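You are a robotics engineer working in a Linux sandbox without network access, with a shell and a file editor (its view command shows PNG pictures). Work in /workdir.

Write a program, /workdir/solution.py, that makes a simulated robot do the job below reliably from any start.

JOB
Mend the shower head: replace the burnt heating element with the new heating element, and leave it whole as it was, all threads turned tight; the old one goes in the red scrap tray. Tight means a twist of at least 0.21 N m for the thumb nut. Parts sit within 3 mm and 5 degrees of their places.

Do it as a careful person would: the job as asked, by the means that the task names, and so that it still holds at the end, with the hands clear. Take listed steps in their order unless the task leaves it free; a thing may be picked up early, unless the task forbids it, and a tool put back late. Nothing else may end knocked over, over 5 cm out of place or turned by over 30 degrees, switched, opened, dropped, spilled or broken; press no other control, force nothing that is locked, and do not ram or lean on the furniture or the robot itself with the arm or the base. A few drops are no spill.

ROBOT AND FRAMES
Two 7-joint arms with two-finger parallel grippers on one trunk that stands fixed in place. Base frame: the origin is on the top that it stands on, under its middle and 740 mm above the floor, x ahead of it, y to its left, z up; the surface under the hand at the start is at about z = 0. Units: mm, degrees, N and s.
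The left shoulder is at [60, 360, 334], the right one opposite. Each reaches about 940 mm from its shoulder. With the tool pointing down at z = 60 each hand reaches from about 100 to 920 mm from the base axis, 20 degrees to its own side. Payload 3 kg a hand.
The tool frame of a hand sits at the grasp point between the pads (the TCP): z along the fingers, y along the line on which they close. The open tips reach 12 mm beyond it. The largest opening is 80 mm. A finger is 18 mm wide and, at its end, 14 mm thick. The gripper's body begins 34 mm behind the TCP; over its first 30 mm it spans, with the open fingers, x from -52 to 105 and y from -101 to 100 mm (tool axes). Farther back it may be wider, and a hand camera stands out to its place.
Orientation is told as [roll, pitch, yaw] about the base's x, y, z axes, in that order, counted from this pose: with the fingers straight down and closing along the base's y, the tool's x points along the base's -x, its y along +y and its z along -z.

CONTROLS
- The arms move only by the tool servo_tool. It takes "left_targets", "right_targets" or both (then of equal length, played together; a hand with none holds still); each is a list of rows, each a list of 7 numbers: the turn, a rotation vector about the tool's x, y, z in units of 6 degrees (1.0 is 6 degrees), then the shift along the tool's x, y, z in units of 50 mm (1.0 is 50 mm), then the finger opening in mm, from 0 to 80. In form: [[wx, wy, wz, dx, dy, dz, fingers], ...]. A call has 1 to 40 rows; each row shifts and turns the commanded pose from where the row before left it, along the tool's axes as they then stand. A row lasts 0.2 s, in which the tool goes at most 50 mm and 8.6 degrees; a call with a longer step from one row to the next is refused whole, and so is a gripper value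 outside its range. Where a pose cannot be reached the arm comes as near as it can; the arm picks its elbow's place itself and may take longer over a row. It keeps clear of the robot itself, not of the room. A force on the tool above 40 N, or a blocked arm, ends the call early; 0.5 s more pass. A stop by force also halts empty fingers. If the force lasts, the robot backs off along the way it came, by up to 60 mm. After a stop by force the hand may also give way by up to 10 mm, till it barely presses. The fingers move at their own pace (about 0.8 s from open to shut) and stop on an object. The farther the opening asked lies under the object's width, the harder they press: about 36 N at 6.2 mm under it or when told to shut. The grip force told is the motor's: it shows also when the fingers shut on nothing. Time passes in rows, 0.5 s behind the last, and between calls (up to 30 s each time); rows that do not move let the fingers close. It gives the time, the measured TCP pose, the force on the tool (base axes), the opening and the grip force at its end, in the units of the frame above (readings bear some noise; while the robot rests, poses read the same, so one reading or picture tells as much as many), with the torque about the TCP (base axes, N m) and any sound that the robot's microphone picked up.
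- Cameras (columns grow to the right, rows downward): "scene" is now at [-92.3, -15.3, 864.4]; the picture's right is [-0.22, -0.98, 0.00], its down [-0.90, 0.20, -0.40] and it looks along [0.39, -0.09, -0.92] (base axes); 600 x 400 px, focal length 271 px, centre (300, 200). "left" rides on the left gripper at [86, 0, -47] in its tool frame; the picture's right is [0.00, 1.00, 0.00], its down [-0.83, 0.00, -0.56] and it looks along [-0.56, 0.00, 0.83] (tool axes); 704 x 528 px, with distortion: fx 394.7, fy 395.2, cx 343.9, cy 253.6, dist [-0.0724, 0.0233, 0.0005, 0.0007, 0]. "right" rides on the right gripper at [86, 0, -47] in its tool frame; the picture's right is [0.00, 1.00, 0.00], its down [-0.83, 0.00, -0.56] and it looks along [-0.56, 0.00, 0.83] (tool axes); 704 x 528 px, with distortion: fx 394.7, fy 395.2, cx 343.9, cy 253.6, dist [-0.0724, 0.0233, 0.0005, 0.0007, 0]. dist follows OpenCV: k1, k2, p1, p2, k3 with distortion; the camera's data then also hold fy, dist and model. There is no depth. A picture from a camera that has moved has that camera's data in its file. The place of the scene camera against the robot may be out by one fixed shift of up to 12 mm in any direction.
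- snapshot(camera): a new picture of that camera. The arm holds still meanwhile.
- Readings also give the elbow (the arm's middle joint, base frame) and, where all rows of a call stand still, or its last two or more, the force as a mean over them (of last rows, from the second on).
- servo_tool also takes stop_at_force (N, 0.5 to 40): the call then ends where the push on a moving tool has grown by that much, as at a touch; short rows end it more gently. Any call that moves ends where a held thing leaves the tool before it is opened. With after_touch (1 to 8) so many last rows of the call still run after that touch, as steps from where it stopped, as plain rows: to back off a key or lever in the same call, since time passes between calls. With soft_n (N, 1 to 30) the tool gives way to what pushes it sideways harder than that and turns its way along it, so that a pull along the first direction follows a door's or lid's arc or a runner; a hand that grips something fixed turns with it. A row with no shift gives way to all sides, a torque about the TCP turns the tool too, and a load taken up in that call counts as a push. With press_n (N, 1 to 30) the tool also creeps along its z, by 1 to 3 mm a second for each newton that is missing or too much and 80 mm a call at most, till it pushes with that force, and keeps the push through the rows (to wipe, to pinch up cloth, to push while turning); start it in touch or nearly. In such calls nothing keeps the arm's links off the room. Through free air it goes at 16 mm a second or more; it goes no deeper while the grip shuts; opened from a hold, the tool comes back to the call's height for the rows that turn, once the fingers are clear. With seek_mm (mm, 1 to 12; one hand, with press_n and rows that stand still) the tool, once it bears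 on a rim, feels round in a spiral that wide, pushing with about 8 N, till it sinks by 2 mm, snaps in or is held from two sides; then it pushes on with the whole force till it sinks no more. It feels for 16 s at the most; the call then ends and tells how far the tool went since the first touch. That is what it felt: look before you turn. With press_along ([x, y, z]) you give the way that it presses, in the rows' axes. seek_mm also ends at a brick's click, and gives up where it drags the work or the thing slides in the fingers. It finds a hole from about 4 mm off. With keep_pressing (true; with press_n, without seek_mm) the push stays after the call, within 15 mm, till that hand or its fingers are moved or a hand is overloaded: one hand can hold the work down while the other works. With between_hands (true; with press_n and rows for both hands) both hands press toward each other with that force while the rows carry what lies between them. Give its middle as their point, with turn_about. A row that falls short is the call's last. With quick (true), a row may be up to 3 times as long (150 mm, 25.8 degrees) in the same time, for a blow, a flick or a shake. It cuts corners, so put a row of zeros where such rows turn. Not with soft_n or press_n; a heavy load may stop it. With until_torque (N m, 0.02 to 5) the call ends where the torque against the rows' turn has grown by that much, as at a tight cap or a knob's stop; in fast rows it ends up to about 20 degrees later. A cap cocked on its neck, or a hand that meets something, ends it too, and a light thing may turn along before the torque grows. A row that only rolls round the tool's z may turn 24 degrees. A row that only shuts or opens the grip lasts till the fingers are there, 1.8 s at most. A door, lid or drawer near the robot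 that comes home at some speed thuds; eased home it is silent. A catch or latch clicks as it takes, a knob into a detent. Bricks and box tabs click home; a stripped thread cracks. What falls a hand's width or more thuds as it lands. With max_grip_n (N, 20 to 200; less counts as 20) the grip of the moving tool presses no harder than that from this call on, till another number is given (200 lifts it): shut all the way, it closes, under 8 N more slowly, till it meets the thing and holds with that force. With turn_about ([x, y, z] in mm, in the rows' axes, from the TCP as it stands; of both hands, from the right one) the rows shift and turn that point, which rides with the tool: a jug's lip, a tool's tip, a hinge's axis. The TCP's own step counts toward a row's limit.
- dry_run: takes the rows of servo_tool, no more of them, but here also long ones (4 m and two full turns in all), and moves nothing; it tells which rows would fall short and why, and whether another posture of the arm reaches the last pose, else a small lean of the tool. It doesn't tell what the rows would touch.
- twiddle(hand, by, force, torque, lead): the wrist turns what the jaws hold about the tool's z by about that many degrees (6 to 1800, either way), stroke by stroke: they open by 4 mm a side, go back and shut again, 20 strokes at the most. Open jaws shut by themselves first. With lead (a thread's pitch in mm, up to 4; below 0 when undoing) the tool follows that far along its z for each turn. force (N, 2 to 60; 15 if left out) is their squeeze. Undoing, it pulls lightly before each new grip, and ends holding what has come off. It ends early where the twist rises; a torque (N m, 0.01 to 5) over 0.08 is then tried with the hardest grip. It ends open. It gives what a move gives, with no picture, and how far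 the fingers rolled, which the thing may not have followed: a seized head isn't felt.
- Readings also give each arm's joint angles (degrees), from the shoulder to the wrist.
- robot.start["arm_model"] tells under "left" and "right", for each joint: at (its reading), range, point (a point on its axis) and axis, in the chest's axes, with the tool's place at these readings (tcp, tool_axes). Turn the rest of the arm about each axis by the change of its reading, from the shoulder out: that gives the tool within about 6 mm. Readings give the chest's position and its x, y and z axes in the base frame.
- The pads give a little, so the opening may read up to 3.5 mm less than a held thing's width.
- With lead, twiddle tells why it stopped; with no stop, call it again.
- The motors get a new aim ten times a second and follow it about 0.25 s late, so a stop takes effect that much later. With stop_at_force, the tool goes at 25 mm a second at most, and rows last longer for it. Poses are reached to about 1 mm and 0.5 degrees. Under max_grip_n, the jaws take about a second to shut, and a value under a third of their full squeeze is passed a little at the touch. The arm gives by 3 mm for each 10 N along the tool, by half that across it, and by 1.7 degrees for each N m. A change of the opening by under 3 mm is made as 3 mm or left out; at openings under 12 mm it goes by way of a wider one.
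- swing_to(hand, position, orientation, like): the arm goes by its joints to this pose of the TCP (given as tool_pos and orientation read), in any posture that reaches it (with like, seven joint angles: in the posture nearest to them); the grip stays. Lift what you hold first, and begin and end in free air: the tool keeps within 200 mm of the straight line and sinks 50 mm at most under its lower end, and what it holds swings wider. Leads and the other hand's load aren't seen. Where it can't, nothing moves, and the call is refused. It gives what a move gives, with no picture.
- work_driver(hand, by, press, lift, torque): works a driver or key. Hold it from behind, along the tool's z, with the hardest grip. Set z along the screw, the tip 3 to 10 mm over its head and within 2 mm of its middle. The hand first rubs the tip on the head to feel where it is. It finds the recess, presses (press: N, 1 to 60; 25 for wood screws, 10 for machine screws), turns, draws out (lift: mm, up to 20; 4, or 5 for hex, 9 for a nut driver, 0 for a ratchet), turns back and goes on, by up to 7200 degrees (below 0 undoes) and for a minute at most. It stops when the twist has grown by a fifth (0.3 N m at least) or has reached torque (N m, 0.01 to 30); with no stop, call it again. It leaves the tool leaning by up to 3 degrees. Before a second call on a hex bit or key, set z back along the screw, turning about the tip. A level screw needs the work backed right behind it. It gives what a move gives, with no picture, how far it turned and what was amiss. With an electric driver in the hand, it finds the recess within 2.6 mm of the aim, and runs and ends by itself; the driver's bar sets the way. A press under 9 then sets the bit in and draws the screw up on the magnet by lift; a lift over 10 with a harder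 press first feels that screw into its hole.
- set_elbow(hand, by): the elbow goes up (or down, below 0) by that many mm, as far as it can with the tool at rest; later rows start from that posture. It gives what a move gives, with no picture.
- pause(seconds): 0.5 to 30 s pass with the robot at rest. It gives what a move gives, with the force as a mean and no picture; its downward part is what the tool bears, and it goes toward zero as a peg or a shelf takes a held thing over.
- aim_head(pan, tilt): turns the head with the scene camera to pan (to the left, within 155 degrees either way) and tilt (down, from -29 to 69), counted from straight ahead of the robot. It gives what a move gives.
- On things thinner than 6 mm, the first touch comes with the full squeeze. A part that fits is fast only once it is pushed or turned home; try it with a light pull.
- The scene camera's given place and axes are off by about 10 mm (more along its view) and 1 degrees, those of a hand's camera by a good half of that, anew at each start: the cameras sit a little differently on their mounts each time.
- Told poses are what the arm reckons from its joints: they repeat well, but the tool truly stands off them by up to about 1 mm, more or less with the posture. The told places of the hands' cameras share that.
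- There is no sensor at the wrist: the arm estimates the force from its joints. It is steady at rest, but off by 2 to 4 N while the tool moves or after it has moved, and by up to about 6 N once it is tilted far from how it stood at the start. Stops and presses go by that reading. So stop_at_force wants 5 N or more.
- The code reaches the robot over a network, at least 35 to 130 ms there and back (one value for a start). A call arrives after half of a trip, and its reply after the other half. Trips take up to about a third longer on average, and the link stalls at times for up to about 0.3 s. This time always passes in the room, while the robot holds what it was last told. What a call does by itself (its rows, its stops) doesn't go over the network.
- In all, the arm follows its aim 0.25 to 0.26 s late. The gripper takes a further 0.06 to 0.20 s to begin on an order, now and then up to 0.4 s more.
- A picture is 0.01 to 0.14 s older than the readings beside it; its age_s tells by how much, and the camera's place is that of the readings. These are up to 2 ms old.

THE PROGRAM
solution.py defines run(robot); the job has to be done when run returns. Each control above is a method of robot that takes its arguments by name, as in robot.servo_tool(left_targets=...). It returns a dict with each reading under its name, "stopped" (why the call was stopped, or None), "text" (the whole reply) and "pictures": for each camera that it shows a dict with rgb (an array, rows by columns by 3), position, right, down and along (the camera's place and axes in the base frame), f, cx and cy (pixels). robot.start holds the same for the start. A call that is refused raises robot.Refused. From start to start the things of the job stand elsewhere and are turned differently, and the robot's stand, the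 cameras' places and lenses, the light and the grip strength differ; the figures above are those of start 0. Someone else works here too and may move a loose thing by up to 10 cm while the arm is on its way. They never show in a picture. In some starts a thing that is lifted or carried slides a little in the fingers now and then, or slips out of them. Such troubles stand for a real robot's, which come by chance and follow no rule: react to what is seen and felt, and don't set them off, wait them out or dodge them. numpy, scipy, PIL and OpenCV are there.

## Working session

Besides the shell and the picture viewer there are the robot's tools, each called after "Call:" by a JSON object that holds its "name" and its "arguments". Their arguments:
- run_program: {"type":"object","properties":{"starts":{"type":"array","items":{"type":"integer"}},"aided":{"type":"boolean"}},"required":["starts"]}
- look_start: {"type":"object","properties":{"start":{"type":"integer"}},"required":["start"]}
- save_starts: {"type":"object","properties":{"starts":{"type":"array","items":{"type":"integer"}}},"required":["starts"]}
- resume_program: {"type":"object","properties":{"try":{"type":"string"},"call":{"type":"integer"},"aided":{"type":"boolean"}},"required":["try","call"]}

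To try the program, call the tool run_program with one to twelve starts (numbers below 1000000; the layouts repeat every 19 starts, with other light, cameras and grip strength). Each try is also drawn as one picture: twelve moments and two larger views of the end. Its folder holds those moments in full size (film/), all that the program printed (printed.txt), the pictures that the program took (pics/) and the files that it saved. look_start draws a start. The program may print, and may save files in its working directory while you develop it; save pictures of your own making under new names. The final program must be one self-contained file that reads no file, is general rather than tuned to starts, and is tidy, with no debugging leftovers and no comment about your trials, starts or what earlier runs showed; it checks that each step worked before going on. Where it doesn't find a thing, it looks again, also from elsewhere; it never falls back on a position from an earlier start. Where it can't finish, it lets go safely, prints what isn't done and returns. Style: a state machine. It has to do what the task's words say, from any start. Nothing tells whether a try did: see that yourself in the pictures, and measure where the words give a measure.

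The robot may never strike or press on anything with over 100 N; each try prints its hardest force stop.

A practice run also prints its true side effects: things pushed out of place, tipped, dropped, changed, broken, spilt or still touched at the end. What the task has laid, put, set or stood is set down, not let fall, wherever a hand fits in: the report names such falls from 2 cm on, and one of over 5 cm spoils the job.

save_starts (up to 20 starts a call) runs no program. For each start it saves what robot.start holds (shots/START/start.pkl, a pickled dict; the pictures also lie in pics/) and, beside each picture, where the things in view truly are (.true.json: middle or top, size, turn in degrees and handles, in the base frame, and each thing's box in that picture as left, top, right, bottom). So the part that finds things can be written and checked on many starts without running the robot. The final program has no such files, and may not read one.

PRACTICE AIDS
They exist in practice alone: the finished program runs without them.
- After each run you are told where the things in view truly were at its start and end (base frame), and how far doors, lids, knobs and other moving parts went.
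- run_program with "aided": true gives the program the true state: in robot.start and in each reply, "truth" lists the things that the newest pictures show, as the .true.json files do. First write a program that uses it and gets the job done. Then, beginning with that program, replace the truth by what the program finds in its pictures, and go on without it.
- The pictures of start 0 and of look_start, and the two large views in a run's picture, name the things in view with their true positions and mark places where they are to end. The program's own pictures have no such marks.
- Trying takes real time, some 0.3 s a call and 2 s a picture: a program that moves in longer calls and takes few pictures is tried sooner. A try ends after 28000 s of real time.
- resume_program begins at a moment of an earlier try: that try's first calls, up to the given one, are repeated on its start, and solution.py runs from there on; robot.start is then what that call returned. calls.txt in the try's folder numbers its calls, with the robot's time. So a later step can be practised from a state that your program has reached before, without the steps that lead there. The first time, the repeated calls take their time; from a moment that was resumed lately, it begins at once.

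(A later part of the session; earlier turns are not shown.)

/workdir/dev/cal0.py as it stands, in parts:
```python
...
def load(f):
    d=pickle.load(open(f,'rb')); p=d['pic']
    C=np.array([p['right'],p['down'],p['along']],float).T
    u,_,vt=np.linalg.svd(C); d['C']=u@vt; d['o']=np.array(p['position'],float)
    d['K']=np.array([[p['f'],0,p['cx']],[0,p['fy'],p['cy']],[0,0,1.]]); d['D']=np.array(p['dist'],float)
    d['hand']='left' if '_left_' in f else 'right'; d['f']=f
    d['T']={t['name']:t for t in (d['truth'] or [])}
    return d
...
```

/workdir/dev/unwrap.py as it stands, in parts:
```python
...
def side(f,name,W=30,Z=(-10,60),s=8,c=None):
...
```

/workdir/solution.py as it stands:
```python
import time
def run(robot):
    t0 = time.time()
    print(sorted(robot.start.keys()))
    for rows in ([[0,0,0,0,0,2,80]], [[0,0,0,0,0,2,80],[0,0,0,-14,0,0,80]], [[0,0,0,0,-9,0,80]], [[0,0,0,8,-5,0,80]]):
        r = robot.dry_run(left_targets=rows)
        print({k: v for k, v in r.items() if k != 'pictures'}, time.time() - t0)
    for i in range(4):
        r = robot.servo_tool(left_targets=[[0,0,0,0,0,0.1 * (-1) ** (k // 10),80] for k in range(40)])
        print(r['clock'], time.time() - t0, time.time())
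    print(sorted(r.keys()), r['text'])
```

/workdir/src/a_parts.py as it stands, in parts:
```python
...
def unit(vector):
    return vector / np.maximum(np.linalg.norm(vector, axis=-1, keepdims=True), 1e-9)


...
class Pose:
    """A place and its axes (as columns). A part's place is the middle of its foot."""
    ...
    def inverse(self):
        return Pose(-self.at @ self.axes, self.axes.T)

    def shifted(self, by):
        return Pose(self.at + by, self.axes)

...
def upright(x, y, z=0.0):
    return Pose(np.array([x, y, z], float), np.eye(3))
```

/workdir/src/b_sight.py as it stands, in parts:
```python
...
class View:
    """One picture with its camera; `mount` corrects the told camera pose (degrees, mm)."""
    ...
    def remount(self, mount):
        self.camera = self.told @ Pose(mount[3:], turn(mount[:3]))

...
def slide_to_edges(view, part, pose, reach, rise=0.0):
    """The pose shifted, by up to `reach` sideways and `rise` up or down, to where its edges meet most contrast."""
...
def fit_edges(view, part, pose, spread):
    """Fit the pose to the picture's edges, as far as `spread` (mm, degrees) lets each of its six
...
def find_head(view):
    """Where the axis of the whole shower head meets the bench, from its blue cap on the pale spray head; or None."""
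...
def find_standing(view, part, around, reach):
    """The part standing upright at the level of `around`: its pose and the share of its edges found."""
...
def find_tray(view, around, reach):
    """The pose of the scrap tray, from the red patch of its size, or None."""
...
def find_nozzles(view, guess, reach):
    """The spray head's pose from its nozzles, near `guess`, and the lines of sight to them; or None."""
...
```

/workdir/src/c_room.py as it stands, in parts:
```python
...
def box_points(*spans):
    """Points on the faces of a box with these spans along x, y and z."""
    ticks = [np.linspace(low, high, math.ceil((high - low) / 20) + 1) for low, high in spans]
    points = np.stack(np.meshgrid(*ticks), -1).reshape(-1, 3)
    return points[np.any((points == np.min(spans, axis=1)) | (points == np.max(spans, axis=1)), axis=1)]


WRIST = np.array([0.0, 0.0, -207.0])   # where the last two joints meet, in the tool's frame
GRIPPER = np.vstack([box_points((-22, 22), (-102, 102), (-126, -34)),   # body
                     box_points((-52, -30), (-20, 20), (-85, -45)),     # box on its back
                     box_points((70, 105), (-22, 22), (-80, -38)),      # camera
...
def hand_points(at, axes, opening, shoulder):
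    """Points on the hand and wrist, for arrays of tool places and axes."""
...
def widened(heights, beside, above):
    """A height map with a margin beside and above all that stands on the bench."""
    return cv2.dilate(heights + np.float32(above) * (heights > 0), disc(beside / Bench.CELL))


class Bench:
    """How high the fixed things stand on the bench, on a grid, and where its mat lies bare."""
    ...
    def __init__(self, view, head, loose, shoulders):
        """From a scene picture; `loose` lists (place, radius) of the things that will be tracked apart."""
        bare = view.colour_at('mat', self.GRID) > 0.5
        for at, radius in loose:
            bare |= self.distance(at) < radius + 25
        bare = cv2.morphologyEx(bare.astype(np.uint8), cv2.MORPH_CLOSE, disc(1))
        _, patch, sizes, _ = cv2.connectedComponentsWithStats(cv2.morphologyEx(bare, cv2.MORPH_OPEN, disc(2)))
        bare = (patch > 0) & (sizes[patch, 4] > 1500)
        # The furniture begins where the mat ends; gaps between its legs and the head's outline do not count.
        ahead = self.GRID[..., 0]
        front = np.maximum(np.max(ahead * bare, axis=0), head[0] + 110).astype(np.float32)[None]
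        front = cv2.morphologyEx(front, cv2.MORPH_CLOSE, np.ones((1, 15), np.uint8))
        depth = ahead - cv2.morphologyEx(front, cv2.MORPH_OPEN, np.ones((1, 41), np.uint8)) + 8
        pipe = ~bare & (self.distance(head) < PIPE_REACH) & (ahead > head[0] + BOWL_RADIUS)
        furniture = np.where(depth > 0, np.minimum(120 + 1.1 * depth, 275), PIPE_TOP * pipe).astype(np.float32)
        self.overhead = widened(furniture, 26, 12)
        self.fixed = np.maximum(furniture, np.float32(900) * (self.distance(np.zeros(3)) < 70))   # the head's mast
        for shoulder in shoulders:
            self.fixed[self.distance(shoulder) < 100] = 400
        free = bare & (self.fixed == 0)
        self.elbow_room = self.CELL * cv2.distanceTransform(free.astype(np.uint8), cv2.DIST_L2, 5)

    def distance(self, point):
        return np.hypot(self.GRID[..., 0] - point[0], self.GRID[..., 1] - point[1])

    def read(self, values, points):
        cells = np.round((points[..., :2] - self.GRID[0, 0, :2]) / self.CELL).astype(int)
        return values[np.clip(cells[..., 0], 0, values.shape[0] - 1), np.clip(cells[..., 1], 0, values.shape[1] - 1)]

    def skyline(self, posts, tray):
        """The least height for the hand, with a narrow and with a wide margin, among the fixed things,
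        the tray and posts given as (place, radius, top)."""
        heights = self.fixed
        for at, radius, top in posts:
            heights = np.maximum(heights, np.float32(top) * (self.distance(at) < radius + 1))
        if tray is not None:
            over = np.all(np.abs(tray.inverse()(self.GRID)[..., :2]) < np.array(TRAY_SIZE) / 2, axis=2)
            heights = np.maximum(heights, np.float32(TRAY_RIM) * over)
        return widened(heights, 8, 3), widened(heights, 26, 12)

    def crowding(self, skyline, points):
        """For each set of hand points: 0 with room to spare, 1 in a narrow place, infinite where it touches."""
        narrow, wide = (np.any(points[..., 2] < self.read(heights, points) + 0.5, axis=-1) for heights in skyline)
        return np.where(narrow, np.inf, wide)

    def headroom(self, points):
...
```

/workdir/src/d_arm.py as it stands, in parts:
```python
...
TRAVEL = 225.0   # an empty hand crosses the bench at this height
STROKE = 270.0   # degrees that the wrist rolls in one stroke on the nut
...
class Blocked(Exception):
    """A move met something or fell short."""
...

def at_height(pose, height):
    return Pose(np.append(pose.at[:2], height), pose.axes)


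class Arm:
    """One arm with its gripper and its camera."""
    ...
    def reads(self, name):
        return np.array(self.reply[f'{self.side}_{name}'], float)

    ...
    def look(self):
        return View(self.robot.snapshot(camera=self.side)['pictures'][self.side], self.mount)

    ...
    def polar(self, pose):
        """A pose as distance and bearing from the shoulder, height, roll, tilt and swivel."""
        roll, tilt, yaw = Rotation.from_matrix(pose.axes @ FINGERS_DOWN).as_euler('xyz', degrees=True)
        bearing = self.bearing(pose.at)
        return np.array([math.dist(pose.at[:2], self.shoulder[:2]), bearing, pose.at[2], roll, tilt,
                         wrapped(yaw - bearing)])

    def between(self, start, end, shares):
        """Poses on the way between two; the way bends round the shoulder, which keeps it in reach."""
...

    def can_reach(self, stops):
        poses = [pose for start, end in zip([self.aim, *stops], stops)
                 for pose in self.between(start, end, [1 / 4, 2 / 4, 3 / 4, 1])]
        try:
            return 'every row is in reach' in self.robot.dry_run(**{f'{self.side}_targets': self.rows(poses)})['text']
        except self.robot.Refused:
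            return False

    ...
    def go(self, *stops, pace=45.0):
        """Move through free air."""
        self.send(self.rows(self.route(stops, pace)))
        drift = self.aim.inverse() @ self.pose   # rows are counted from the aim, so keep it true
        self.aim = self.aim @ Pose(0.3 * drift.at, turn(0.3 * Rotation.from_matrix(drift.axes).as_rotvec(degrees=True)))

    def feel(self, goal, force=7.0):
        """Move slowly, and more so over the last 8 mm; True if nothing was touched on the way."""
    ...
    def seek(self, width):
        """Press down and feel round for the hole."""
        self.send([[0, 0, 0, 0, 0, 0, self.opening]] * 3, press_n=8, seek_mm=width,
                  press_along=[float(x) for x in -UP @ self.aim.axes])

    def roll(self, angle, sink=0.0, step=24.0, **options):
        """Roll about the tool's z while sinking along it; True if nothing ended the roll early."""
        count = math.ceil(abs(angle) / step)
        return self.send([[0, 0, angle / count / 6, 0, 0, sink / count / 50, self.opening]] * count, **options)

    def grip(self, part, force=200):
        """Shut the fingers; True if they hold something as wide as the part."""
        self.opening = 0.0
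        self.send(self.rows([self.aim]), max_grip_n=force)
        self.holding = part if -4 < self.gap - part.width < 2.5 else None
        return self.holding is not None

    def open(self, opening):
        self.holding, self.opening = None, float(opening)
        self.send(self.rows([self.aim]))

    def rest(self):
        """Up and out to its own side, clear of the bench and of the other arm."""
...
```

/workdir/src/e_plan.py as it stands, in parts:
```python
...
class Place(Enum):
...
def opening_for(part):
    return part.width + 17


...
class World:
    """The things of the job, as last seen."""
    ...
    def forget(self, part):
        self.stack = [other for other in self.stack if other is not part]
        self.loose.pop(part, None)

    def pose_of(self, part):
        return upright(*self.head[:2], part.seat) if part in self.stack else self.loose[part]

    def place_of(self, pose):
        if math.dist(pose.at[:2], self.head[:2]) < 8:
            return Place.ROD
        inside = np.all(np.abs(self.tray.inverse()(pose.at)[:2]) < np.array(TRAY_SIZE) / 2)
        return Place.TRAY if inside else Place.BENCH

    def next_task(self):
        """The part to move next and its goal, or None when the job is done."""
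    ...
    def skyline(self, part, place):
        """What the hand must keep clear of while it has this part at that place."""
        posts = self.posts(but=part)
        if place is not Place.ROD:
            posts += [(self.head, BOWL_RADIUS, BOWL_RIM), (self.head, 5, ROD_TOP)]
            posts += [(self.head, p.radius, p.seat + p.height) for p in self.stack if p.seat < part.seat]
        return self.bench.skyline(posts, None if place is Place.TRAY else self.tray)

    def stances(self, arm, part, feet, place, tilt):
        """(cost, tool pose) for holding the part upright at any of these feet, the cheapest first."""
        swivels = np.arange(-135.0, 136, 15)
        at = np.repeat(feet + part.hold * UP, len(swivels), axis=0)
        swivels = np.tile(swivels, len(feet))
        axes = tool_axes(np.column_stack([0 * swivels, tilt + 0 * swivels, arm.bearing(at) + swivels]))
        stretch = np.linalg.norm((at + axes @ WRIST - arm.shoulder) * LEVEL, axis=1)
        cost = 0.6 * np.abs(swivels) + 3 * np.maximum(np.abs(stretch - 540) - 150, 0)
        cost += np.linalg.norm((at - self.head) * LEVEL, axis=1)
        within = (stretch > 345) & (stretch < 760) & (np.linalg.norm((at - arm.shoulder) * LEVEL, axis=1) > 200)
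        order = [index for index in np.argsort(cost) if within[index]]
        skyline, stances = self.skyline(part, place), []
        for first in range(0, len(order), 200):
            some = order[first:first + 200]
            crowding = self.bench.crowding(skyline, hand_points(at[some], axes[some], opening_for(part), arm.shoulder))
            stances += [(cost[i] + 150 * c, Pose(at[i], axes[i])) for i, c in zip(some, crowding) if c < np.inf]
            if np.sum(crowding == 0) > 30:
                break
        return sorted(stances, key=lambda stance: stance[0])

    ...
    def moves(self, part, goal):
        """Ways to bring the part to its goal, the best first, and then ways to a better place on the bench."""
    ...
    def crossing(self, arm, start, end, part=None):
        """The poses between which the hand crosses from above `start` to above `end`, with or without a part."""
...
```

View /workdir/view/a.png

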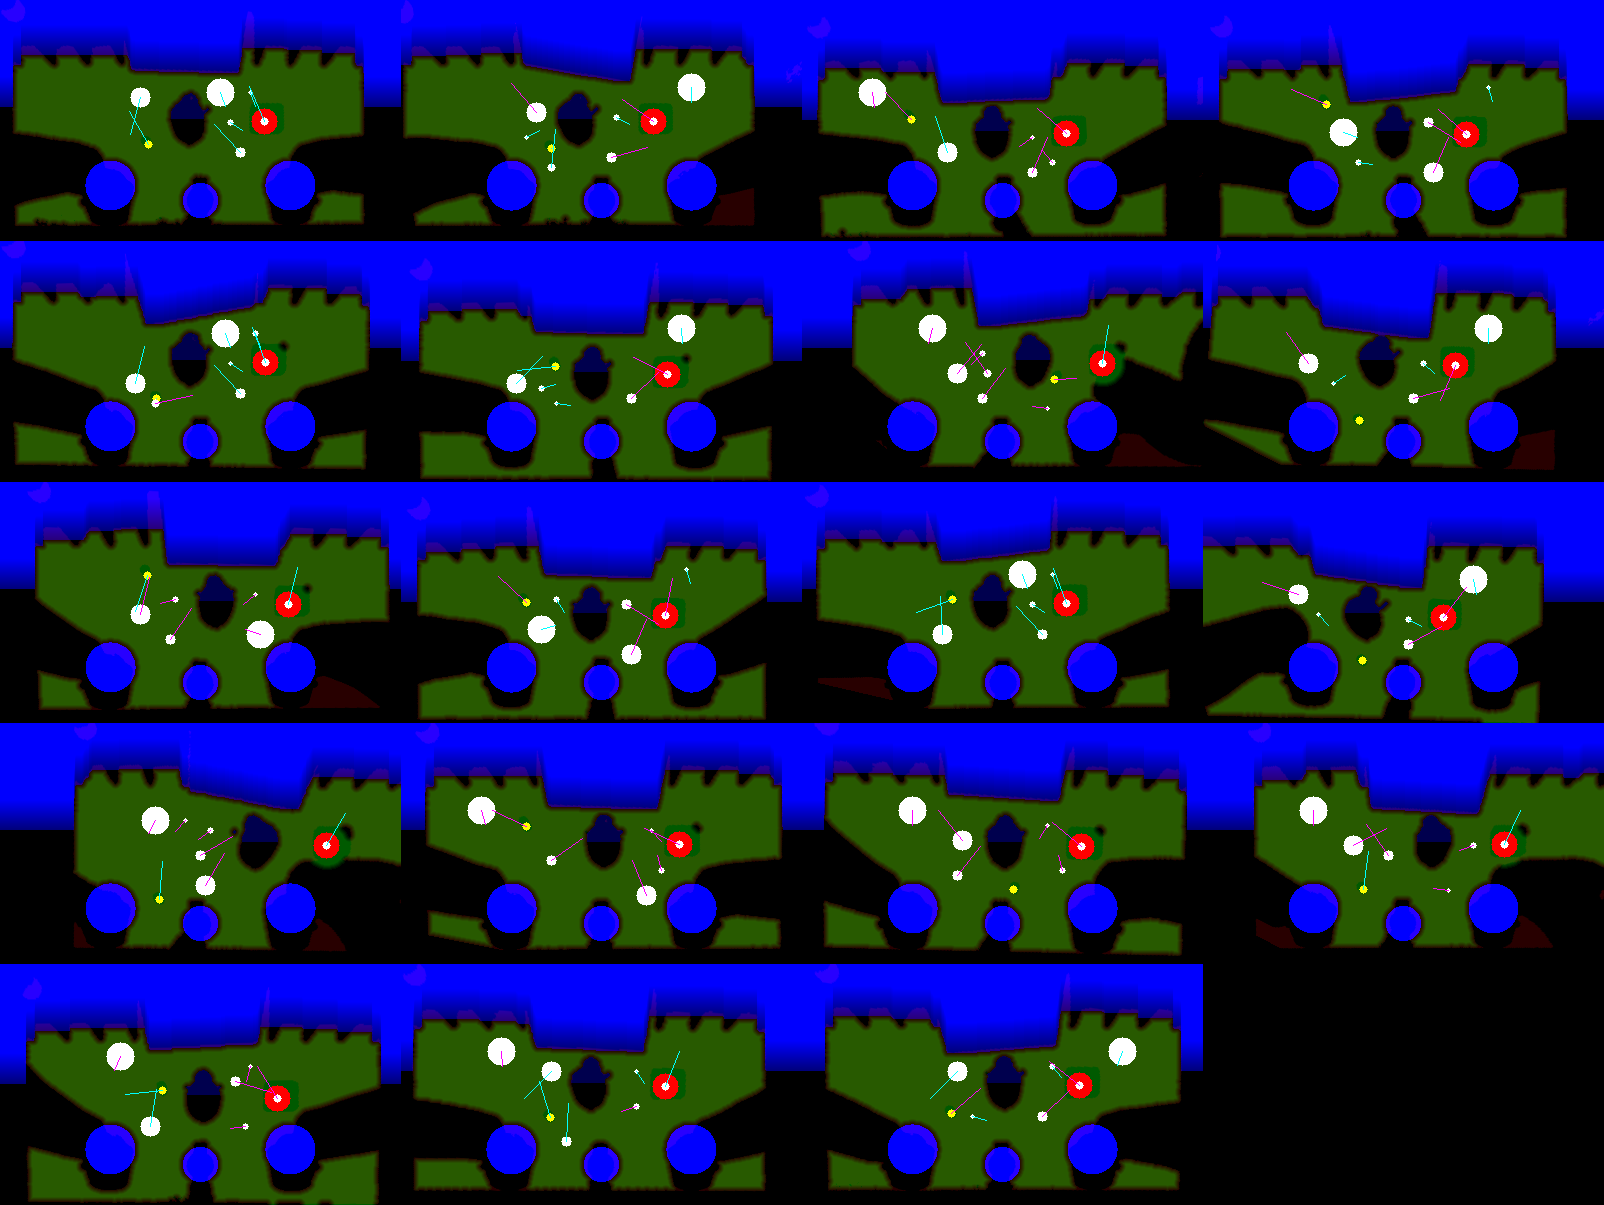

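```bash
cd /workdir; cat > dev/sub.py <<'EOF'
def sub(f, a, b):
    f = '/workdir/' + f; s = open(f).read(); assert s.count(a) == 1, (f, a, s.count(a)); open(f, 'w').write(s.replace(a, b))
EOF
python - <<'EOF'
exec(open('dev/sub.py').read())
sub('src/c_room.py', '''        front = cv2.morphologyEx(front, cv2.MORPH_CLOSE, np.ones((1, 15), np.uint8))
        depth = ahead - cv2.morphologyEx(front, cv2.MORPH_OPEN, np.ones((1, 41), np.uint8)) + 8
''', '''        front = cv2.morphologyEx(front, cv2.MORPH_OPEN, np.ones((1, 41), np.uint8))
        depth = ahead - cv2.morphologyEx(front, cv2.MORPH_CLOSE, np.ones((1, 15), np.uint8)) + 8
''')
sub('src/d_arm.py', '''    def can_reach(self, stops):
        poses = [pose for start, end in zip([self.aim, *stops], stops)
                 for pose in self.between(start, end, [1 / 4, 2 / 4, 3 / 4, 1])]
''', '''    def can_reach(self, *stops):
        poses = [pose for start, end in zip([self.aim, *stops], stops)
                 for pose in self.between(start, end, [1 / 4, 2 / 4, 3 / 4, 1])]
''')
EOF
cat > src/f_job.py <<'EOF'


# --------------------------------------------------------------------------- the job

HOVER = 75.0          # the hand looks at a part from this far above its grasp
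SEEN = 0.4            # share of a part's edges that must show for it to count as found
NUT_GRIP = 28.0       # N; the jaws slip round the nut before they can harm its thread
NUT_TWIST = 0.33      # N m, with a margin over TIGHT for the error of the reading
PATIENCE = 8          # setbacks with one part before the job is given up


class State(Enum):
    SURVEY = auto()
    CALIBRATE = auto()
    CHOOSE = auto()
    APPROACH = auto()
    GRASP = auto()
    UNSCREW = auto()
    CARRY = auto()
    SET_DOWN = auto()
    FIT = auto()
    SCREW = auto()
    LET_GO = auto()
    SEARCH = auto()
    BACK_OFF = auto()
    FINISH = auto()
    GIVE_UP = auto()
    END = auto()


class Job:
    """The state machine. Each state is a method that returns the next state."""

    def __init__(self, robot):
        self.robot = robot
        self.arms = [Arm(robot, 'left'), Arm(robot, 'right')]
        self.scene_mount = np.zeros(6)
        self.rough_head = None
        self.world = None
        self.part = None        # the part being worked on
        self.move = None
        self.in_hand = None     # the held part's pose in the tool's frame
        self.setbacks = Counter()
        self.trouble = None

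    def run(self):
        state = State.SURVEY
        while state is not State.END:
            try:
                state = getattr(self, state.name.lower())()
            except Dropped:
                state = self.setback('it slipped out of the fingers', State.SEARCH)
            except (Blocked, self.robot.Refused) as error:
                state = self.setback(error, State.BACK_OFF)

    def setback(self, what, then):
        self.trouble = f'{self.part.name if self.part else "looking round"}: {what}'
        print(self.trouble)
        self.setbacks[self.part] += 1
        return then if self.setbacks[self.part] <= PATIENCE else State.GIVE_UP

    def overview(self):
        """A picture of the whole bench, with the arms out of the way."""
        for arm in self.arms:
            arm.rest()
        return View(self.robot.snapshot(camera='scene')['pictures']['scene'], self.scene_mount)

    def make_way_for(self, arm):
        for other in self.arms:
            if other is not arm:
                other.rest()

    def survey(self):
        """Find the shower head."""
        for pan in (0, 20, -20):
            self.robot.aim_head(pan=pan, tilt=65)
            self.rough_head = find_head(self.overview())
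            if self.rough_head is not None:
                return State.CALIBRATE
        return self.setback('the shower head was not found', State.GIVE_UP)

    def calibrate(self):
        """Let each hand's camera measure the spray head from several sides, then map the bench."""
        for arm in self.arms:
            self.make_way_for(arm)
            arm.mount, sightings = np.zeros(6), []
            guess = upright(*self.rough_head[:2], SPRAY.seat)
            for tilt, swivel in ((0, -60), (SLANT, -30), (SLANT, 30), (0, 60), (SLANT, 0), (0, 0)):
                stance = arm.stance(guess.at * LEVEL + (TRAVEL + 10) * UP, tilt, swivel)
                if len(sightings) < 4 and arm.can_reach(stance):
                    arm.go(stance)
                    view = arm.look()
                    found = find_nozzles(view, guess, 15 if sightings else 39)
                    if found:
                        sightings.append((view, *found))
                        guess = upright(*found[0].at[:2], SPRAY.seat)
            if len(sightings) >= 2:
                arm.mount, arm.head = calibrate(sightings)
        arms = [arm for arm in self.arms if arm.head is not None]
        if not arms:
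            return self.setback('the hands could not make out the spray head', State.SURVEY)
        head = np.mean([arm.head for arm in arms], axis=0)
        view = self.overview()
        self.scene_mount[3:] += (head - self.rough_head) @ view.told.axes
        view.remount(self.scene_mount)
        tray = find_tray(view, BENCH_MIDDLE, 600)
        element, share = find_standing(view, ELEMENT, BENCH_MIDDLE, 600)
        bench = Bench(view, head, [(element.at, ELEMENT.radius), (tray.at, 70)], [arm.shoulder for arm in self.arms])
        self.world = World(arms, bench, head, tray)
        self.world.loose[ELEMENT] = element
        return State.CHOOSE

    def choose(self):
        """Pick the next part, and an arm and a way for it."""
        task = self.world.next_task()
        if task is None:
            return State.FINISH
        self.part, goal = task
        if self.part not in self.world.stack and self.part not in self.world.loose:
            return State.SEARCH
        for move in self.world.moves(self.part, goal):
            arm = move.arm
            self.make_way_for(arm)
            if arm.can_reach(*self.world.crossing(arm, arm.aim, move.grasp), move.grasp,
                             *self.world.crossing(arm, move.grasp, move.release, self.part), move.release):
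                self.move = move
                return State.APPROACH
        return self.setback('no hand can get at it', State.GIVE_UP)

    def approach(self):
        """Go above the part and see where exactly it is."""
        arm, part, world = self.move.arm, self.part, self.world
        arm.opening = opening_for(part)
        hover = self.move.grasp.shifted(HOVER * UP)
        if math.dist(arm.aim.at[:2], hover.at[:2]) > 10 or np.trace(arm.aim.axes.T @ hover.axes) < 2.97:
            arm.go(*world.crossing(arm, arm.aim, hover), hover)
        else:
            arm.go(hover)
        expected = world.pose_of(part)
        if not self.see(arm, part, expected):
            return self.setback('it is not where it was', State.SEARCH)
        pose = world.pose_of(part)
        if np.linalg.norm(pose.at - expected.at) > 8:
            return State.CHOOSE
        foot = arm.head * LEVEL + pose.at[2] * UP if world.place_of(pose) is Place.ROD else pose.at
        self.move.grasp = Pose(foot + part.hold * UP, self.move.grasp.axes)
        return State.GRASP

    def see(self, arm, part, expected):
        """Look for the part at and round the pose expected, and take down where it is; False if it is not seen."""
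        view, world = arm.look(), self.world
        world.forget(part)
        if world.place_of(expected) is Place.ROD:
            pose, share = fit_edges(view, part, upright(*arm.head[:2], expected.at[2]), (1, 1, 2, 0, 0, 0))
            if share > SEEN:
                world.stack.append(part)
            return share > SEEN
        pose, share = find_standing(view, part, expected.at, 120)
        if share > SEEN:
            world.loose[part] = pose
        return share > SEEN

    def grasp(self):
        arm, part, grasp = self.move.arm, self.part, self.move.grasp
        arm.go(grasp.shifted((part.height - part.hold + 22) * UP), pace=25)
        if not arm.feel(grasp, force=10):
            return self.setback('the fingers met something on the way down', State.BACK_OFF)
        if not arm.grip(part):
            return self.setback(f'the fingers shut to {arm.gap:.0f} mm', State.BACK_OFF)
        self.in_hand = grasp.inverse() @ Pose(grasp.at - part.hold * UP, level_axes(grasp))
        on_thread = part is NUT and self.world.place_of(grasp) is Place.ROD
        return State.UNSCREW if on_thread else State.CARRY

    def regrip_nut(self, arm, swivel, force):
        """Open, roll the wrist back to that swivel and take the nut again."""
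        arm.open(NUT.width + 12)
        arm.roll(arm.polar(arm.aim)[5] - swivel)
        height = np.clip(arm.aim.at[2], NUT.seat + NUT.hold, THREAD_START + NUT.hold)
        arm.go(arm.stance(arm.head * LEVEL + height * UP, 0, swivel))
        if not arm.grip(NUT, force):
            raise Blocked(f'the fingers shut to {arm.gap:.0f} mm')

    def unscrew(self):
        """Undo the nut stroke by stroke, till a light pull lifts it."""
        arm = self.move.arm
        for _ in range(16):
            self.regrip_nut(arm, -STROKE / 2, 200)
            arm.roll(-STROKE, sink=-THREAD_PITCH * STROKE / 360)
            if arm.aim.at[2] - NUT.hold > THREAD_START - 1:
                held = arm.aim
                if arm.feel(held.shifted(6 * UP), force=9):
                    return State.CARRY
                arm.go(held)
        return self.setback('it does not come off its thread', State.BACK_OFF)

    def carry(self):
        """Lift the part clear of the rod and bring it over its goal."""
        arm, part, release = self.move.arm, self.part, self.move.release
        self.world.forget(part)
        if self.move.goal is Place.ROD:
            release = self.move.release = Pose(arm.head * LEVEL + release.at[2] * UP, release.axes)
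        above, over = self.world.crossing(arm, arm.aim, release, part)
        arm.go(arm.aim.shifted(12 * UP), pace=4)
        arm.go(above, pace=25)
        arm.go(over, pace=35)
        return State.FIT if self.move.goal is Place.ROD else State.SET_DOWN

    def set_down(self):
        arm, release = self.move.arm, self.move.release
        arm.go(release.shifted(22 * UP), pace=25)
        if arm.feel(release.shifted(-8 * UP), force=6):
            print(f'{self.part.name}: no touch')
        return State.LET_GO

    def fit(self):
        """Thread the part on the rod and bring it down to its seat."""
        arm, part = self.move.arm, self.part
        hover = at_height(self.move.release, ROD_TOP + 8 + part.hold)
        arm.go(hover)
        view = arm.look()
        held = slide_to_edges(view, part, arm.pose @ self.in_hand, 4, rise=4)
        held, share = fit_edges(view, part, held, (2, 0.5, 2, 0.7, 4, 0))
        self.note(view, part, held, share)
        if share > SEEN:
            self.in_hand = arm.pose.inverse() @ held
        seat = THREAD_START if part is NUT else part.seat
        home = Pose(arm.head * LEVEL + seat * UP, level_axes(hover)) @ self.in_hand.inverse()
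        arm.go(home.shifted((ROD_TOP + 4 - seat) * UP), pace=5)
        for _ in range(5):
            arm.feel(home.shifted(-(6 if part is CAP else 3) * UP), force=16 if part is CAP else 6)
            left = arm.pose.at[2] - home.at[2]
            if left < 1.5:
                return State.SCREW if part is NUT else State.LET_GO
            arm.seek(3)
            arm.go(at_height(home, arm.pose.at[2] + 1), pace=3)
        return self.setback(f'it sticks {left:.0f} mm above its seat', State.GIVE_UP)

    def screw(self):
        """Run the nut down its thread, and tighten it."""
        arm = self.move.arm
        for _ in range(16):
            self.regrip_nut(arm, STROKE / 2, NUT_GRIP)
            ran_on = arm.roll(STROKE, sink=THREAD_PITCH * STROKE / 360, until_torque=0.35)
            if (not ran_on or arm.aim.at[2] < NUT.seat + NUT.hold) and self.tighten(arm):
                return State.LET_GO
        return self.setback('it does not come tight', State.GIVE_UP)

    def tighten(self, arm):
        """Turn the nut in small steps; True once it has been felt to resist with NUT_TWIST."""
        arm.open(NUT.width + 12)
        arm.roll(arm.polar(arm.aim)[5] - 60)
        arm.roll(15, step=5)
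        idle = arm.reads('ft_torque')[2]     # the wrist's own drag in this direction
        arm.grip(NUT, NUT_GRIP)
        for _ in range(20):
            arm.roll(3)
            if arm.reads('ft_torque')[2] - idle > NUT_TWIST:
                return True
        return False

    def let_go(self):
        """Open, rise, and see that the part stands where it was put."""
        arm, part = self.move.arm, self.part
        put = self.move.release.at - part.hold * UP
        arm.open(opening_for(part))
        arm.go(arm.aim.shifted(HOVER * UP), pace=20)
        if not self.see(arm, part, upright(*put)):
            return self.setback('it does not stand where it was put', State.SEARCH)
        return State.CHOOSE

    def search(self):
        arm = self.move.arm
        arm.opening = 80.0
        arm.go(at_height(arm.aim, 300))
        arm.look()
        self.overview()
        return State.GIVE_UP

    def back_off(self):
        return State.GIVE_UP

    def finish(self):
        for arm in self.arms:
            arm.rest()
        print('The shower head is mended.')
        return State.END

    def give_up(self):
        print(f'Not done: {self.trouble}')
        return State.END


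def run(robot):
    Job(robot).run()
EOF
python - <<'EOF'
exec(open('/workdir/dev/sub.py').read())
sub('src/d_arm.py', '''def at_height(pose, height):''', '''def level_axes(tool):
    """Upright axes whose y is the line on which the fingers close."""
    across = unit(tool.axes[:, 1] * LEVEL)
    return np.column_stack([np.cross(across, UP), across, UP])


def at_height(pose, height):''')
EOF
cat > src/z_debug.py <<'EOF'


# ------------------------------------------------------------------ DEBUG (not part of the final file)
import pickle as _pk, builtins as _bi, traceback as _tb
np.set_printoptions(suppress=True, linewidth=200, precision=1)
_LOG = open('log.txt', 'w')
_D = dict(clock=0.0, n=0, calls=0, truth={}, job=None, rd={})
def log(*a): _bi.print('%6.1f #%d' % (_D['clock'], _D['calls']), *a, file=_LOG, flush=True)
def print(*a): log('PRINT', *a); _bi.print('%.0f' % _D['clock'], *a)
class _Spy:
    def __init__(s, robot): s._r = robot; s.start = robot.start; s.Refused = robot.Refused
    def __getattr__(s, name):
        def call(**k):
            _D['calls'] += 1
            try: rep = getattr(s._r, name)(**k)
            except s.Refused as e: log('REFUSED', name, str(e)[:200]); raise
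            _D['clock'] = rep.get('clock', _D['clock'])
            extra = ' / '.join(l for l in rep['text'].split('\n') if not l.startswith(('left_', 'right_', 'clock', 'chest', 'head pan')) and 'joints allow' not in l and 'stops so far' not in l and 'as much as was asked' not in l)[:160]
            if name == 'servo_tool':
                h = 'left' if 'left_targets' in k else 'right'; _D['rd'] = {a: b for a, b in rep.items() if a not in ('pictures', 'text', 'truth')}
                opts = {a: b for a, b in k.items() if 'targets' not in a and a != 'press_along'}
                log('   ', h[0], len(k[h + '_targets']), opts or '', 'p', rep[h + '_tool_pos'], 'o', rep[h + '_orientation'], 'F', rep[h + '_wrist_force'], 'Tz', rep[h + '_ft_torque'][2], 'gap', rep[h + '_finger_gap'], extra)
            elif name == 'dry_run':
                if 'every row is in reach' not in rep['text']: log('    dry', list(k)[0][0], extra)
            elif name == 'snapshot':
                _D['n'] += 1; cam = k['camera']; job = _D['job']
                t = rep.get('truth') or []
                if isinstance(t, dict): t = t.get('things', t)
                _D['truth'] = {x['name']: x for x in t}
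                mount = job.scene_mount if cam == 'scene' else job.arms[cam == 'right'].mount
                pic = dict(rep['pictures'][cam]); pic['rgb'] = cv2.imencode('.png', np.asarray(pic['rgb']))[1]
                name_ = 'my%03d_%s_%s_%s' % (_D['n'], cam, _D.get('state'), job.part.name.replace(' ', '-') if job.part else '')
                _pk.dump(dict(pic=pic, truth=t, rd=_D['rd'], mount=np.array(mount), heads=[a.head for a in job.arms]), open(name_ + '.pkl', 'wb'))
                log('    snap', name_)
            return rep
        return call
def _true(part):
    names = {ELEMENT: 'heating element', CORE: 'heating chamber'}
    t = _D['truth'].get(names.get(part, part.name))
    return t and 'TRUE %s foot %s tilt %s' % (t['centre'], t['foot_top_z'][0], t['tilt'])
def _state(name):
    f = getattr(Job, name)
    def g(self):
        _D['state'] = name; _D['job'] = self; log(name.upper(), self.part.name if self.part else '')
        nxt = f(self)
        if name == 'choose' and nxt is State.APPROACH:
            m = self.move; log('  move', m.part.name, m.goal.name, m.arm.side, m.grasp.at, m.arm.polar(m.grasp)[4:], '->', m.release.at, m.arm.polar(m.release)[4:], 'cost %d' % m.cost)
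        if name == 'calibrate': log('  cal', self.rough_head, [(a.mount.round(2).tolist(), a.head) for a in self.arms])
        return nxt
    setattr(Job, name, g)
for _s in State:
    if _s is not State.END: _state(_s.name.lower())
def _spy(name, fmt):
    f = globals()[name]
    def g(*a, **k):
        out = f(*a, **k); log('  ', name, fmt(a, out)); return out
    globals()[name] = g
_spy('fit_edges', lambda a, o: '%s %s lean %.1f share %.2f %s' % (a[1].name, o[0].at, o[0].lean, o[1], _true(a[1])))
_spy('find_nozzles', lambda a, o: o and '%s lean %.2f n %d' % (o[0].at, o[0].lean, len(o[1])))
Job.note = lambda self, *a: None
def run(robot):
    try: Job(_Spy(robot)).run()
    except Exception: print(_tb.format_exc()[-900:])
EOF
cat > build.sh <<'EOF'
#!/bin/sh
cd /workdir
if [ "$1" = final ]; then cat src/[a-y]_*.py > solution.py; else cat src/[a-z]_*.py $1 > solution.py; fi
python -m py_compile solution.py && wc -l solution.py
EOF
chmod +x build.sh
cat > dev/x_reach.py <<'EOF'

def run(robot):
    rb = _Spy(robot); job = _D['job'] = Job(rb)
    rb.aim_head(pan=0, tilt=65); v = job.overview()
    E = np.array(_D['truth']['heating element']['centre']) * LEVEL; H = np.array(_D['truth']['spray head']['centre']) * LEVEL
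    v.camera = v.camera.shifted(H - find_head(v)); tray = find_tray(v, BENCH_MIDDLE, 600)
    w = World(job.arms, Bench(v, H, [(E, 18), (tray.at, 70)], [a.shoulder for a in job.arms]), H, tray)
    sky = w.skyline(ELEMENT, Place.BENCH)
    log('OUT', E, H)
    for arm in job.arms:
        for tilt in (0, 25, 47):
            a = b = ''
            for sw in range(-135, 136, 15):
                p = arm.stance(E + 36 * UP, tilt, sw)
                a += '#' if arm.can_reach(at_height(p, 225), p) else '.'
                b += {0: '#', 1: '+', np.inf: '.'}[w.bench.crowding(sky, hand_points(p.at[None], p.axes[None], 52, arm.shoulder))[0]]
            log('OUT', arm.side[0], '%2d' % tilt, 'reach', a, 'room', b)
EOF
./build.sh dev/x_reach.py
```

```text
1186 solution.py
```

Call:
{"name": "run_program", "arguments": {"starts": [7,11,14,6], "aided": true}}

```text
start 7: the program ran to its end; ended at 17 s after 118 calls; force stops 0; side effects: none; picture: runs/026_start7/film.png
truly, at the start (base frame, mm): heating element middle [84.0, 168.0, 21.0], turned 29.0 degrees; spray head middle [270.0, 90.0, 120.0], turned -90.0 degrees; thumb nut middle [270.0, 90.0, 158.0], turned -90.0 degrees; end cap middle [270.0, 90.0, 175.0], turned -90.0 degrees; scrap top [320.0, -210.0, 4.0], turned -90.0 degrees; washer tin middle [640.0, 550.0, 159.0], turned -90.0 degrees; putty tin middle [640.0, -430.0, 146.0], turned -90.0 degrees; shower leaflet middle [543.0, 102.0, 133.0], turned -97.0 degrees; grease tin middle [640.0, 680.0, 139.0], turned -90.0 degrees
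truly, at the end (base frame, mm): heating element middle [84.0, 168.0, 21.0], turned 29.0 degrees; spray head middle [270.0, 90.0, 120.0], turned -90.0 degrees; thumb nut middle [270.0, 90.0, 158.0], turned -90.0 degrees; end cap middle [270.0, 90.0, 175.0], turned -90.0 degrees; scrap top [320.0, -210.0, 4.0], turned -90.0 degrees; washer tin middle [640.0, 550.0, 159.0], turned -90.0 degrees; putty tin middle [640.0, -430.0, 146.0], turned -90.0 degrees; grease tin middle [640.0, 680.0, 139.0], turned -90.0 degrees

start 11: the program ran to its end; ended at 15 s after 118 calls; force stops 0; side effects: none; picture: runs/026_start11/film.png
truly, at the start (base frame, mm): heating element middle [84.0, 156.0, 21.0], turned -111.0 degrees; spray head middle [220.0, 140.0, 120.0], turned -90.0 degrees; thumb nut middle [220.0, 140.0, 158.0], turned -90.0 degrees; end cap middle [220.0, 140.0, 175.0], turned -90.0 degrees; scrap top [270.0, -160.0, 4.0], turned -90.0 degrees; washer tin middle [590.0, 600.0, 159.0], turned -90.0 degrees; grease tin middle [590.0, 730.0, 139.0], turned -90.0 degrees; shower leaflet middle [501.0, 130.0, 133.0], turned -97.0 degrees; putty tin middle [590.0, -380.0, 146.0], turned -90.0 degrees
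truly, at the end (base frame, mm): heating element middle [84.0, 156.0, 21.0], turned -111.0 degrees; spray head middle [220.0, 140.0, 120.0], turned -90.0 degrees; thumb nut middle [220.0, 140.0, 158.0], turned -90.0 degrees; end cap middle [220.0, 140.0, 175.0], turned -90.0 degrees; scrap top [270.0, -160.0, 4.0], turned -90.0 degrees; putty tin middle [590.0, -380.0, 146.0], turned -90.0 degrees; washer tin middle [590.0, 600.0, 159.0], turned -90.0 degrees; grease tin middle [590.0, 730.0, 139.0], turned -90.0 degrees

start 14: the program ran to its end; ended at 23 s after 118 calls; force stops 0; side effects: none; picture: runs/026_start14/film.png
truly, at the start (base frame, mm): heating element middle [144.0, -50.0, 21.0], turned 17.0 degrees; spray head middle [270.0, -10.0, 120.0], turned -90.0 degrees; thumb nut middle [270.0, -10.0, 158.0], turned -90.0 degrees; end cap middle [270.0, -10.0, 175.0], turned -90.0 degrees; scrap top [320.0, -310.0, 4.0], turned -90.0 degrees; putty tin middle [640.0, -530.0, 146.0], turned -90.0 degrees; shower leaflet middle [598.0, -4.0, 133.0], turned -93.0 degrees; washer tin middle [640.0, 450.0, 159.0], turned -90.0 degrees
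truly, at the end (base frame, mm): heating element middle [144.0, -50.0, 21.0], turned 17.0 degrees; spray head middle [270.0, -10.0, 120.0], turned -90.0 degrees; thumb nut middle [270.0, -10.0, 158.0], turned -90.0 degrees; end cap middle [270.0, -10.0, 175.0], turned -90.0 degrees; scrap top [320.0, -310.0, 4.0], turned -90.0 degrees; washer tin middle [640.0, 450.0, 159.0], turned -90.0 degrees; putty tin middle [640.0, -530.0, 146.0], turned -90.0 degrees; grease tin middle [640.0, 580.0, 139.0], turned -90.0 degrees; red scrap tray middle [320.0, -310.0, 14.0], turned -90.0 degrees

start 6: the program ran to its end; ended at 22 s after 118 calls; force stops 0; side effects: none; picture: runs/026_start6/film.png
truly, at the start (base frame, mm): heating element middle [250.0, -211.0, 21.0], turned -38.0 degrees; spray head middle [270.0, -110.0, 120.0], turned -90.0 degrees; thumb nut middle [270.0, -110.0, 158.0], turned -90.0 degrees; end cap middle [270.0, -110.0, 175.0], turned -90.0 degrees; scrap top [320.0, -410.0, 4.0], turned -90.0 degrees; shower leaflet middle [585.0, -109.0, 133.0], turned -83.0 degrees; putty tin middle [640.0, -630.0, 146.0], turned -90.0 degrees
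truly, at the end (base frame, mm): heating element middle [250.0, -211.0, 21.0], turned -38.0 degrees; spray head middle [270.0, -110.0, 120.0], turned -90.0 degrees; thumb nut middle [270.0, -110.0, 158.0], turned -90.0 degrees; end cap middle [270.0, -110.0, 175.0], turned -90.0 degrees; scrap top [320.0, -410.0, 4.0], turned -90.0 degrees; grease tin middle [640.0, 480.0, 139.0], turned -90.0 degrees; washer tin middle [640.0, 350.0, 159.0], turned -90.0 degrees; putty tin middle [640.0, -630.0, 146.0], turned -90.0 degrees; red scrap tray middle [320.0, -410.0, 14.0], turned -90.0 degrees
```

```bash
cd /workdir; wc -l src/*; grep -h OUT runs/026_start*/log.txt | cut -c13-; grep -h dry runs/026_start7/log.txt | cut -c12- | sed 's/[0-9]\+/N/g' | sort | uniq -c | sort -rn | head
```

```text
  100 src/a_parts.py
  285 src/b_sight.py
   87 src/c_room.py
  176 src/d_arm.py
  164 src/e_plan.py
  294 src/f_job.py
   63 src/z_debug.py
 1169 total
T [ 84. 156.   0.] [220. 140.   0.]
UT l  0 reach ................... room ...................
UT l 25 reach .....#########..... room ...................
UT l 47 reach ....#...########... room ...................
UT r  0 reach .......#####....... room ...................
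UT r 25 reach ###................ room ...................
OUT r 47 reach ####............... room ...................
T [144. -50.   0.] [270. -10.   0.]
UT l  0 reach ################### room ...................
UT l 25 reach ################### room ...................
UT l 47 reach .........########## room ...................
UT r  0 reach .################## room ......+.......+....
UT r 25 reach ################### room ...................
OUT r 47 reach .##########........ room ...................
T [ 250. -211.    0.] [ 270. -110.    0.]
UT l  0 reach ##################. room ...................
UT l 25 reach .........########## room .......+...........
UT l 47 reach .........########## room ...................
UT r  0 reach ................... room ...................
UT r 25 reach ....###########.... room ...................
OUT r 47 reach ...#############... room ...................
T [ 84. 168.   0.] [270.  90.   0.]
UT l  0 reach ................... room ...................
UT l 25 reach ......#######...... room ............++.....
UT l 47 reach ....#...#######.... room ............+......
UT r  0 reach ................... room ...................
UT r 25 reach ..#................ room ...................
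OUT r 47 reach ####............... room ...................
     10     dry r right hand would fall short: row N, N, N, N, N (row N: the arm would meet the other arm; short by N.N mm and N.N degrees; no clear posture reaches the last pos
     10     dry r right hand would fall short: row N, N, N, N, N (row N: the arm would meet the other arm; short by N.N mm and N.N degrees; no clear posture reaches the last po
      9      dry r right hand would fall short: row N, N, N, N, N (row N: the arm would meet the other arm; short by N.N mm and N.N degrees; no clear posture reaches the last p
      8     dry l left hand would fall short: row N, N, N, N, N (row N: the arm would meet the robot's body; short by N.N mm and N.N degrees; no clear posture reaches the last p
      7     dry l left hand would fall short: row N, N, N, N, N (row N: the arm would meet the robot's body; short by N.N mm and N.N degrees; no clear posture reaches the last 
      4     dry r right hand would fall short: row N, N, N, N, N (row N: the arm would meet the other arm; short by N.N mm and N.N degrees; another posture of the arm reaches the
      4     dry r right hand would fall short: row N, N, N, N, N (row N: the arm would meet the other arm; short by N.N mm and N.N degrees; another posture of the arm reaches th
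      4     dry l left hand would fall short: row N, N, N, N, N (row N: joint N, N at its end (N is at the shoulder); short by N.N mm and N.N degrees; no clear posture reaches t
      3     dry l left hand would fall short: row N, N, N, N, N (row N: joint N, N at its end (N is at the shoulder); short by N.N mm and N.N degrees; no clear posture reaches 
      2    dry l left hand would fall short: row N, N, N, N, N (row N: joint N, N at its end (N is at the shoulder); short by N.N mm and N.N degrees; no clear posture reaches 
```

```bash
cd /workdir; python - <<'EOF'
exec(open('dev/sub.py').read())
sub('src/c_room.py', '''GRIPPER = np.vstack([box_points((-22, 22), (-102, 102), (-126, -34)),   # body
''', '''GRIPPER = np.vstack([box_points((-22, 22), (-90, 90), (-126, -34)),     # body
                     box_points((-13, 13), (-101, 101), (-126, -34)),   # its rounded ends
''')
sub('src/c_room.py', '''        self.fixed = np.maximum(furniture, np.float32(900) * (self.distance(np.zeros(3)) < 70))   # the head's mast
        for shoulder in shoulders:
            self.fixed[self.distance(shoulder) < 100] = 400
        free = bare & (self.fixed == 0)
''', '''        self.furniture = furniture
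        # The arms keep clear of the robot's mast and of each other's feet by themselves; it is only tight there.
        self.robot = np.float32(900) * (self.distance(np.zeros(3)) < 90)
        for shoulder in shoulders:
            self.robot[self.distance(shoulder) < 125] = 400
        free = bare & (self.furniture + self.robot == 0)
''')
sub('src/c_room.py', "heights = self.fixed\n", "heights = self.furniture\n")
sub('src/c_room.py', "return widened(heights, 8, 3), widened(heights, 26, 12)", "return widened(heights, 4, 3), widened(heights, 12, 6), np.maximum(widened(heights, 26, 12), self.robot)")
sub('src/c_room.py', '''        """For each set of hand points: 0 with room to spare, 1 in a narrow place, infinite where it touches."""
        narrow, wide = (np.any(points[..., 2] < self.read(heights, points) + 0.5, axis=-1) for heights in skyline)
        return np.where(narrow, np.inf, wide)
''', '''        """For each set of hand points: 0 with room to spare, 1 or 2 in a narrow place, infinite where it touches."""
        touches, *tight = (np.any(points[..., 2] < self.read(heights, points) + 0.5, axis=-1) for heights in skyline)
        return np.where(touches, np.inf, np.sum(tight, axis=0))
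''')
sub('src/c_room.py', "The least height for the hand, with a narrow and with a wide margin, among the fixed things,", "The least height for the hand, with three growing margins, among the furniture,")
sub('src/e_plan.py', "(self.head, 5, ROD_TOP)", "(self.head, 10, ROD_TOP)")
sub('src/e_plan.py', "swivels = np.arange(-135.0, 136, 15)", "swivels = np.arange(-135.0, 136, 15 if len(feet) > 1 else 5)")
sub('dev/t5.py', "b.fixed", "b.furniture+b.robot")
EOF
cat > dev/t6.py <<'EOF'
exec(open('dev/lib.py').read())
import json,time,types,sys
for k in (11,14,6,7,1,4):
    st=pickle.load(open('shots/%d/start.pkl'%k,'rb')); v=View(st['pictures']['scene']); t0=time.time()
    tr={t['name']:t for t in json.load(open('shots/%d/pics/000_scene.true.json'%k))['things']}
    rb=types.SimpleNamespace(start=st); arms=[Arm(rb,'left'),Arm(rb,'right')]
    H=np.array(tr['spray head']['centre'])*[1,1,0]; E=np.array(tr['heating element']['centre'])*[1,1,0]
    v.camera=v.camera.shifted(H-find_head(v)); tray=find_tray(v,BENCH_MIDDLE,550)
    b=Bench(v,H,[(E,18),(tray.at,70)],[a.shoulder for a in arms]); w=World(arms,b,H,tray)
    sky = w.skyline(ELEMENT, Place.BENCH); print(k,E,H)
    for arm in arms:
        for tilt in (0, 25, 47):
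            s=''
            for sw in range(-135, 136, 5):
                p = arm.stance(E + 36 * UP, tilt, sw)
                s += {0: '#', 1: '+', 2: '-', np.inf: '.'}[w.bench.crowding(sky, hand_points(p.at[None], p.axes[None], 52, arm.shoulder))[0]]
            print(arm.side[0],'%2d'%tilt,s)
EOF
python dev/t6.py
```

```text
11 [ 84. 156.   0.] [220. 140.   0.]
l  0 ..............-++-..............-++++++++++++++++++++-.
l 25 +++++++++++++++++++-................-............-.....
l 47 +++++++++++++++++++++-.................................
r  0 +++++++++++++++++++-..............-+-...............-++
r 25 .--............-................-++++++++++++++++++++++
r 47 ..............................-++++++++++++++++++++++++
14 [144. -50.   0.] [270. -10.   0.]
l  0 ---...............-+-...............--+++++++++++++++++
l 25 ++++++++++++++++++++++-................................
l 47 ++++++++++++++++++++++++-..............................
r  0 .....--++++++++++++++++++--..............---...........
r 25 ........................................-++++++++++++++
r 47 ......................................-++++++++++++++++
6 [ 250. -211.    0.] [ 270. -110.    0.]
l  0 .......................................................
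l 25 ............-++++----+---..............................
l 47 ..........---+++++++++++++-............................
r  0 .......................................................
r 25 ---....................................................
r 47 ++++-..................................................
7 [ 84. 168.   0.] [270.  90.   0.]
l  0 +++++++++++++++++++++++++++++++++++++++++++++++++++++++
l 25 +++++++++++++++++++++++++++++++++++++++++++++++++++++++
l 47 ++++++++++++++++++++++++++++++++++++-.....-++++++++++++
r  0 +++++++++++++++++++++++++++++++++++++++++++++++++++++++
r 25 +++++++++++++++++++++++++++++++++++++++++++++++++++++++
r 47 ++-.....-++++++++++++++++++++++++++++++++++++++++++++++
1 [209. 197.   0.] [270.  90.   0.]
l  0 ................-+------+++-+--++-.....................
l 25 .................................................--++++
l 47 +-..............................................-++++++
r  0 ++-+----+-.................-.................-.........
r 25 .........................-+++++++++++++++++++++-.......
r 47 .......................-+++++++++++++++++++++++++-.....
4 [170. 170.   0.] [270.  40.   0.]
l  0 +++++++--------++++++++++++++++++++++++++++--------++++
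l 25 ++++++++-----....---++##+++++++++++#++----....---++++++
l 47 ++++++++++---.................................--+++++++
r  0 ++++++#######++---------++####+--.........-++####++----
r 25 +++++++#+++---....----+++++++++++++++++++++++++++++++--
r 47 ..................--++++++++++++++++++++++++++++++++++-
```

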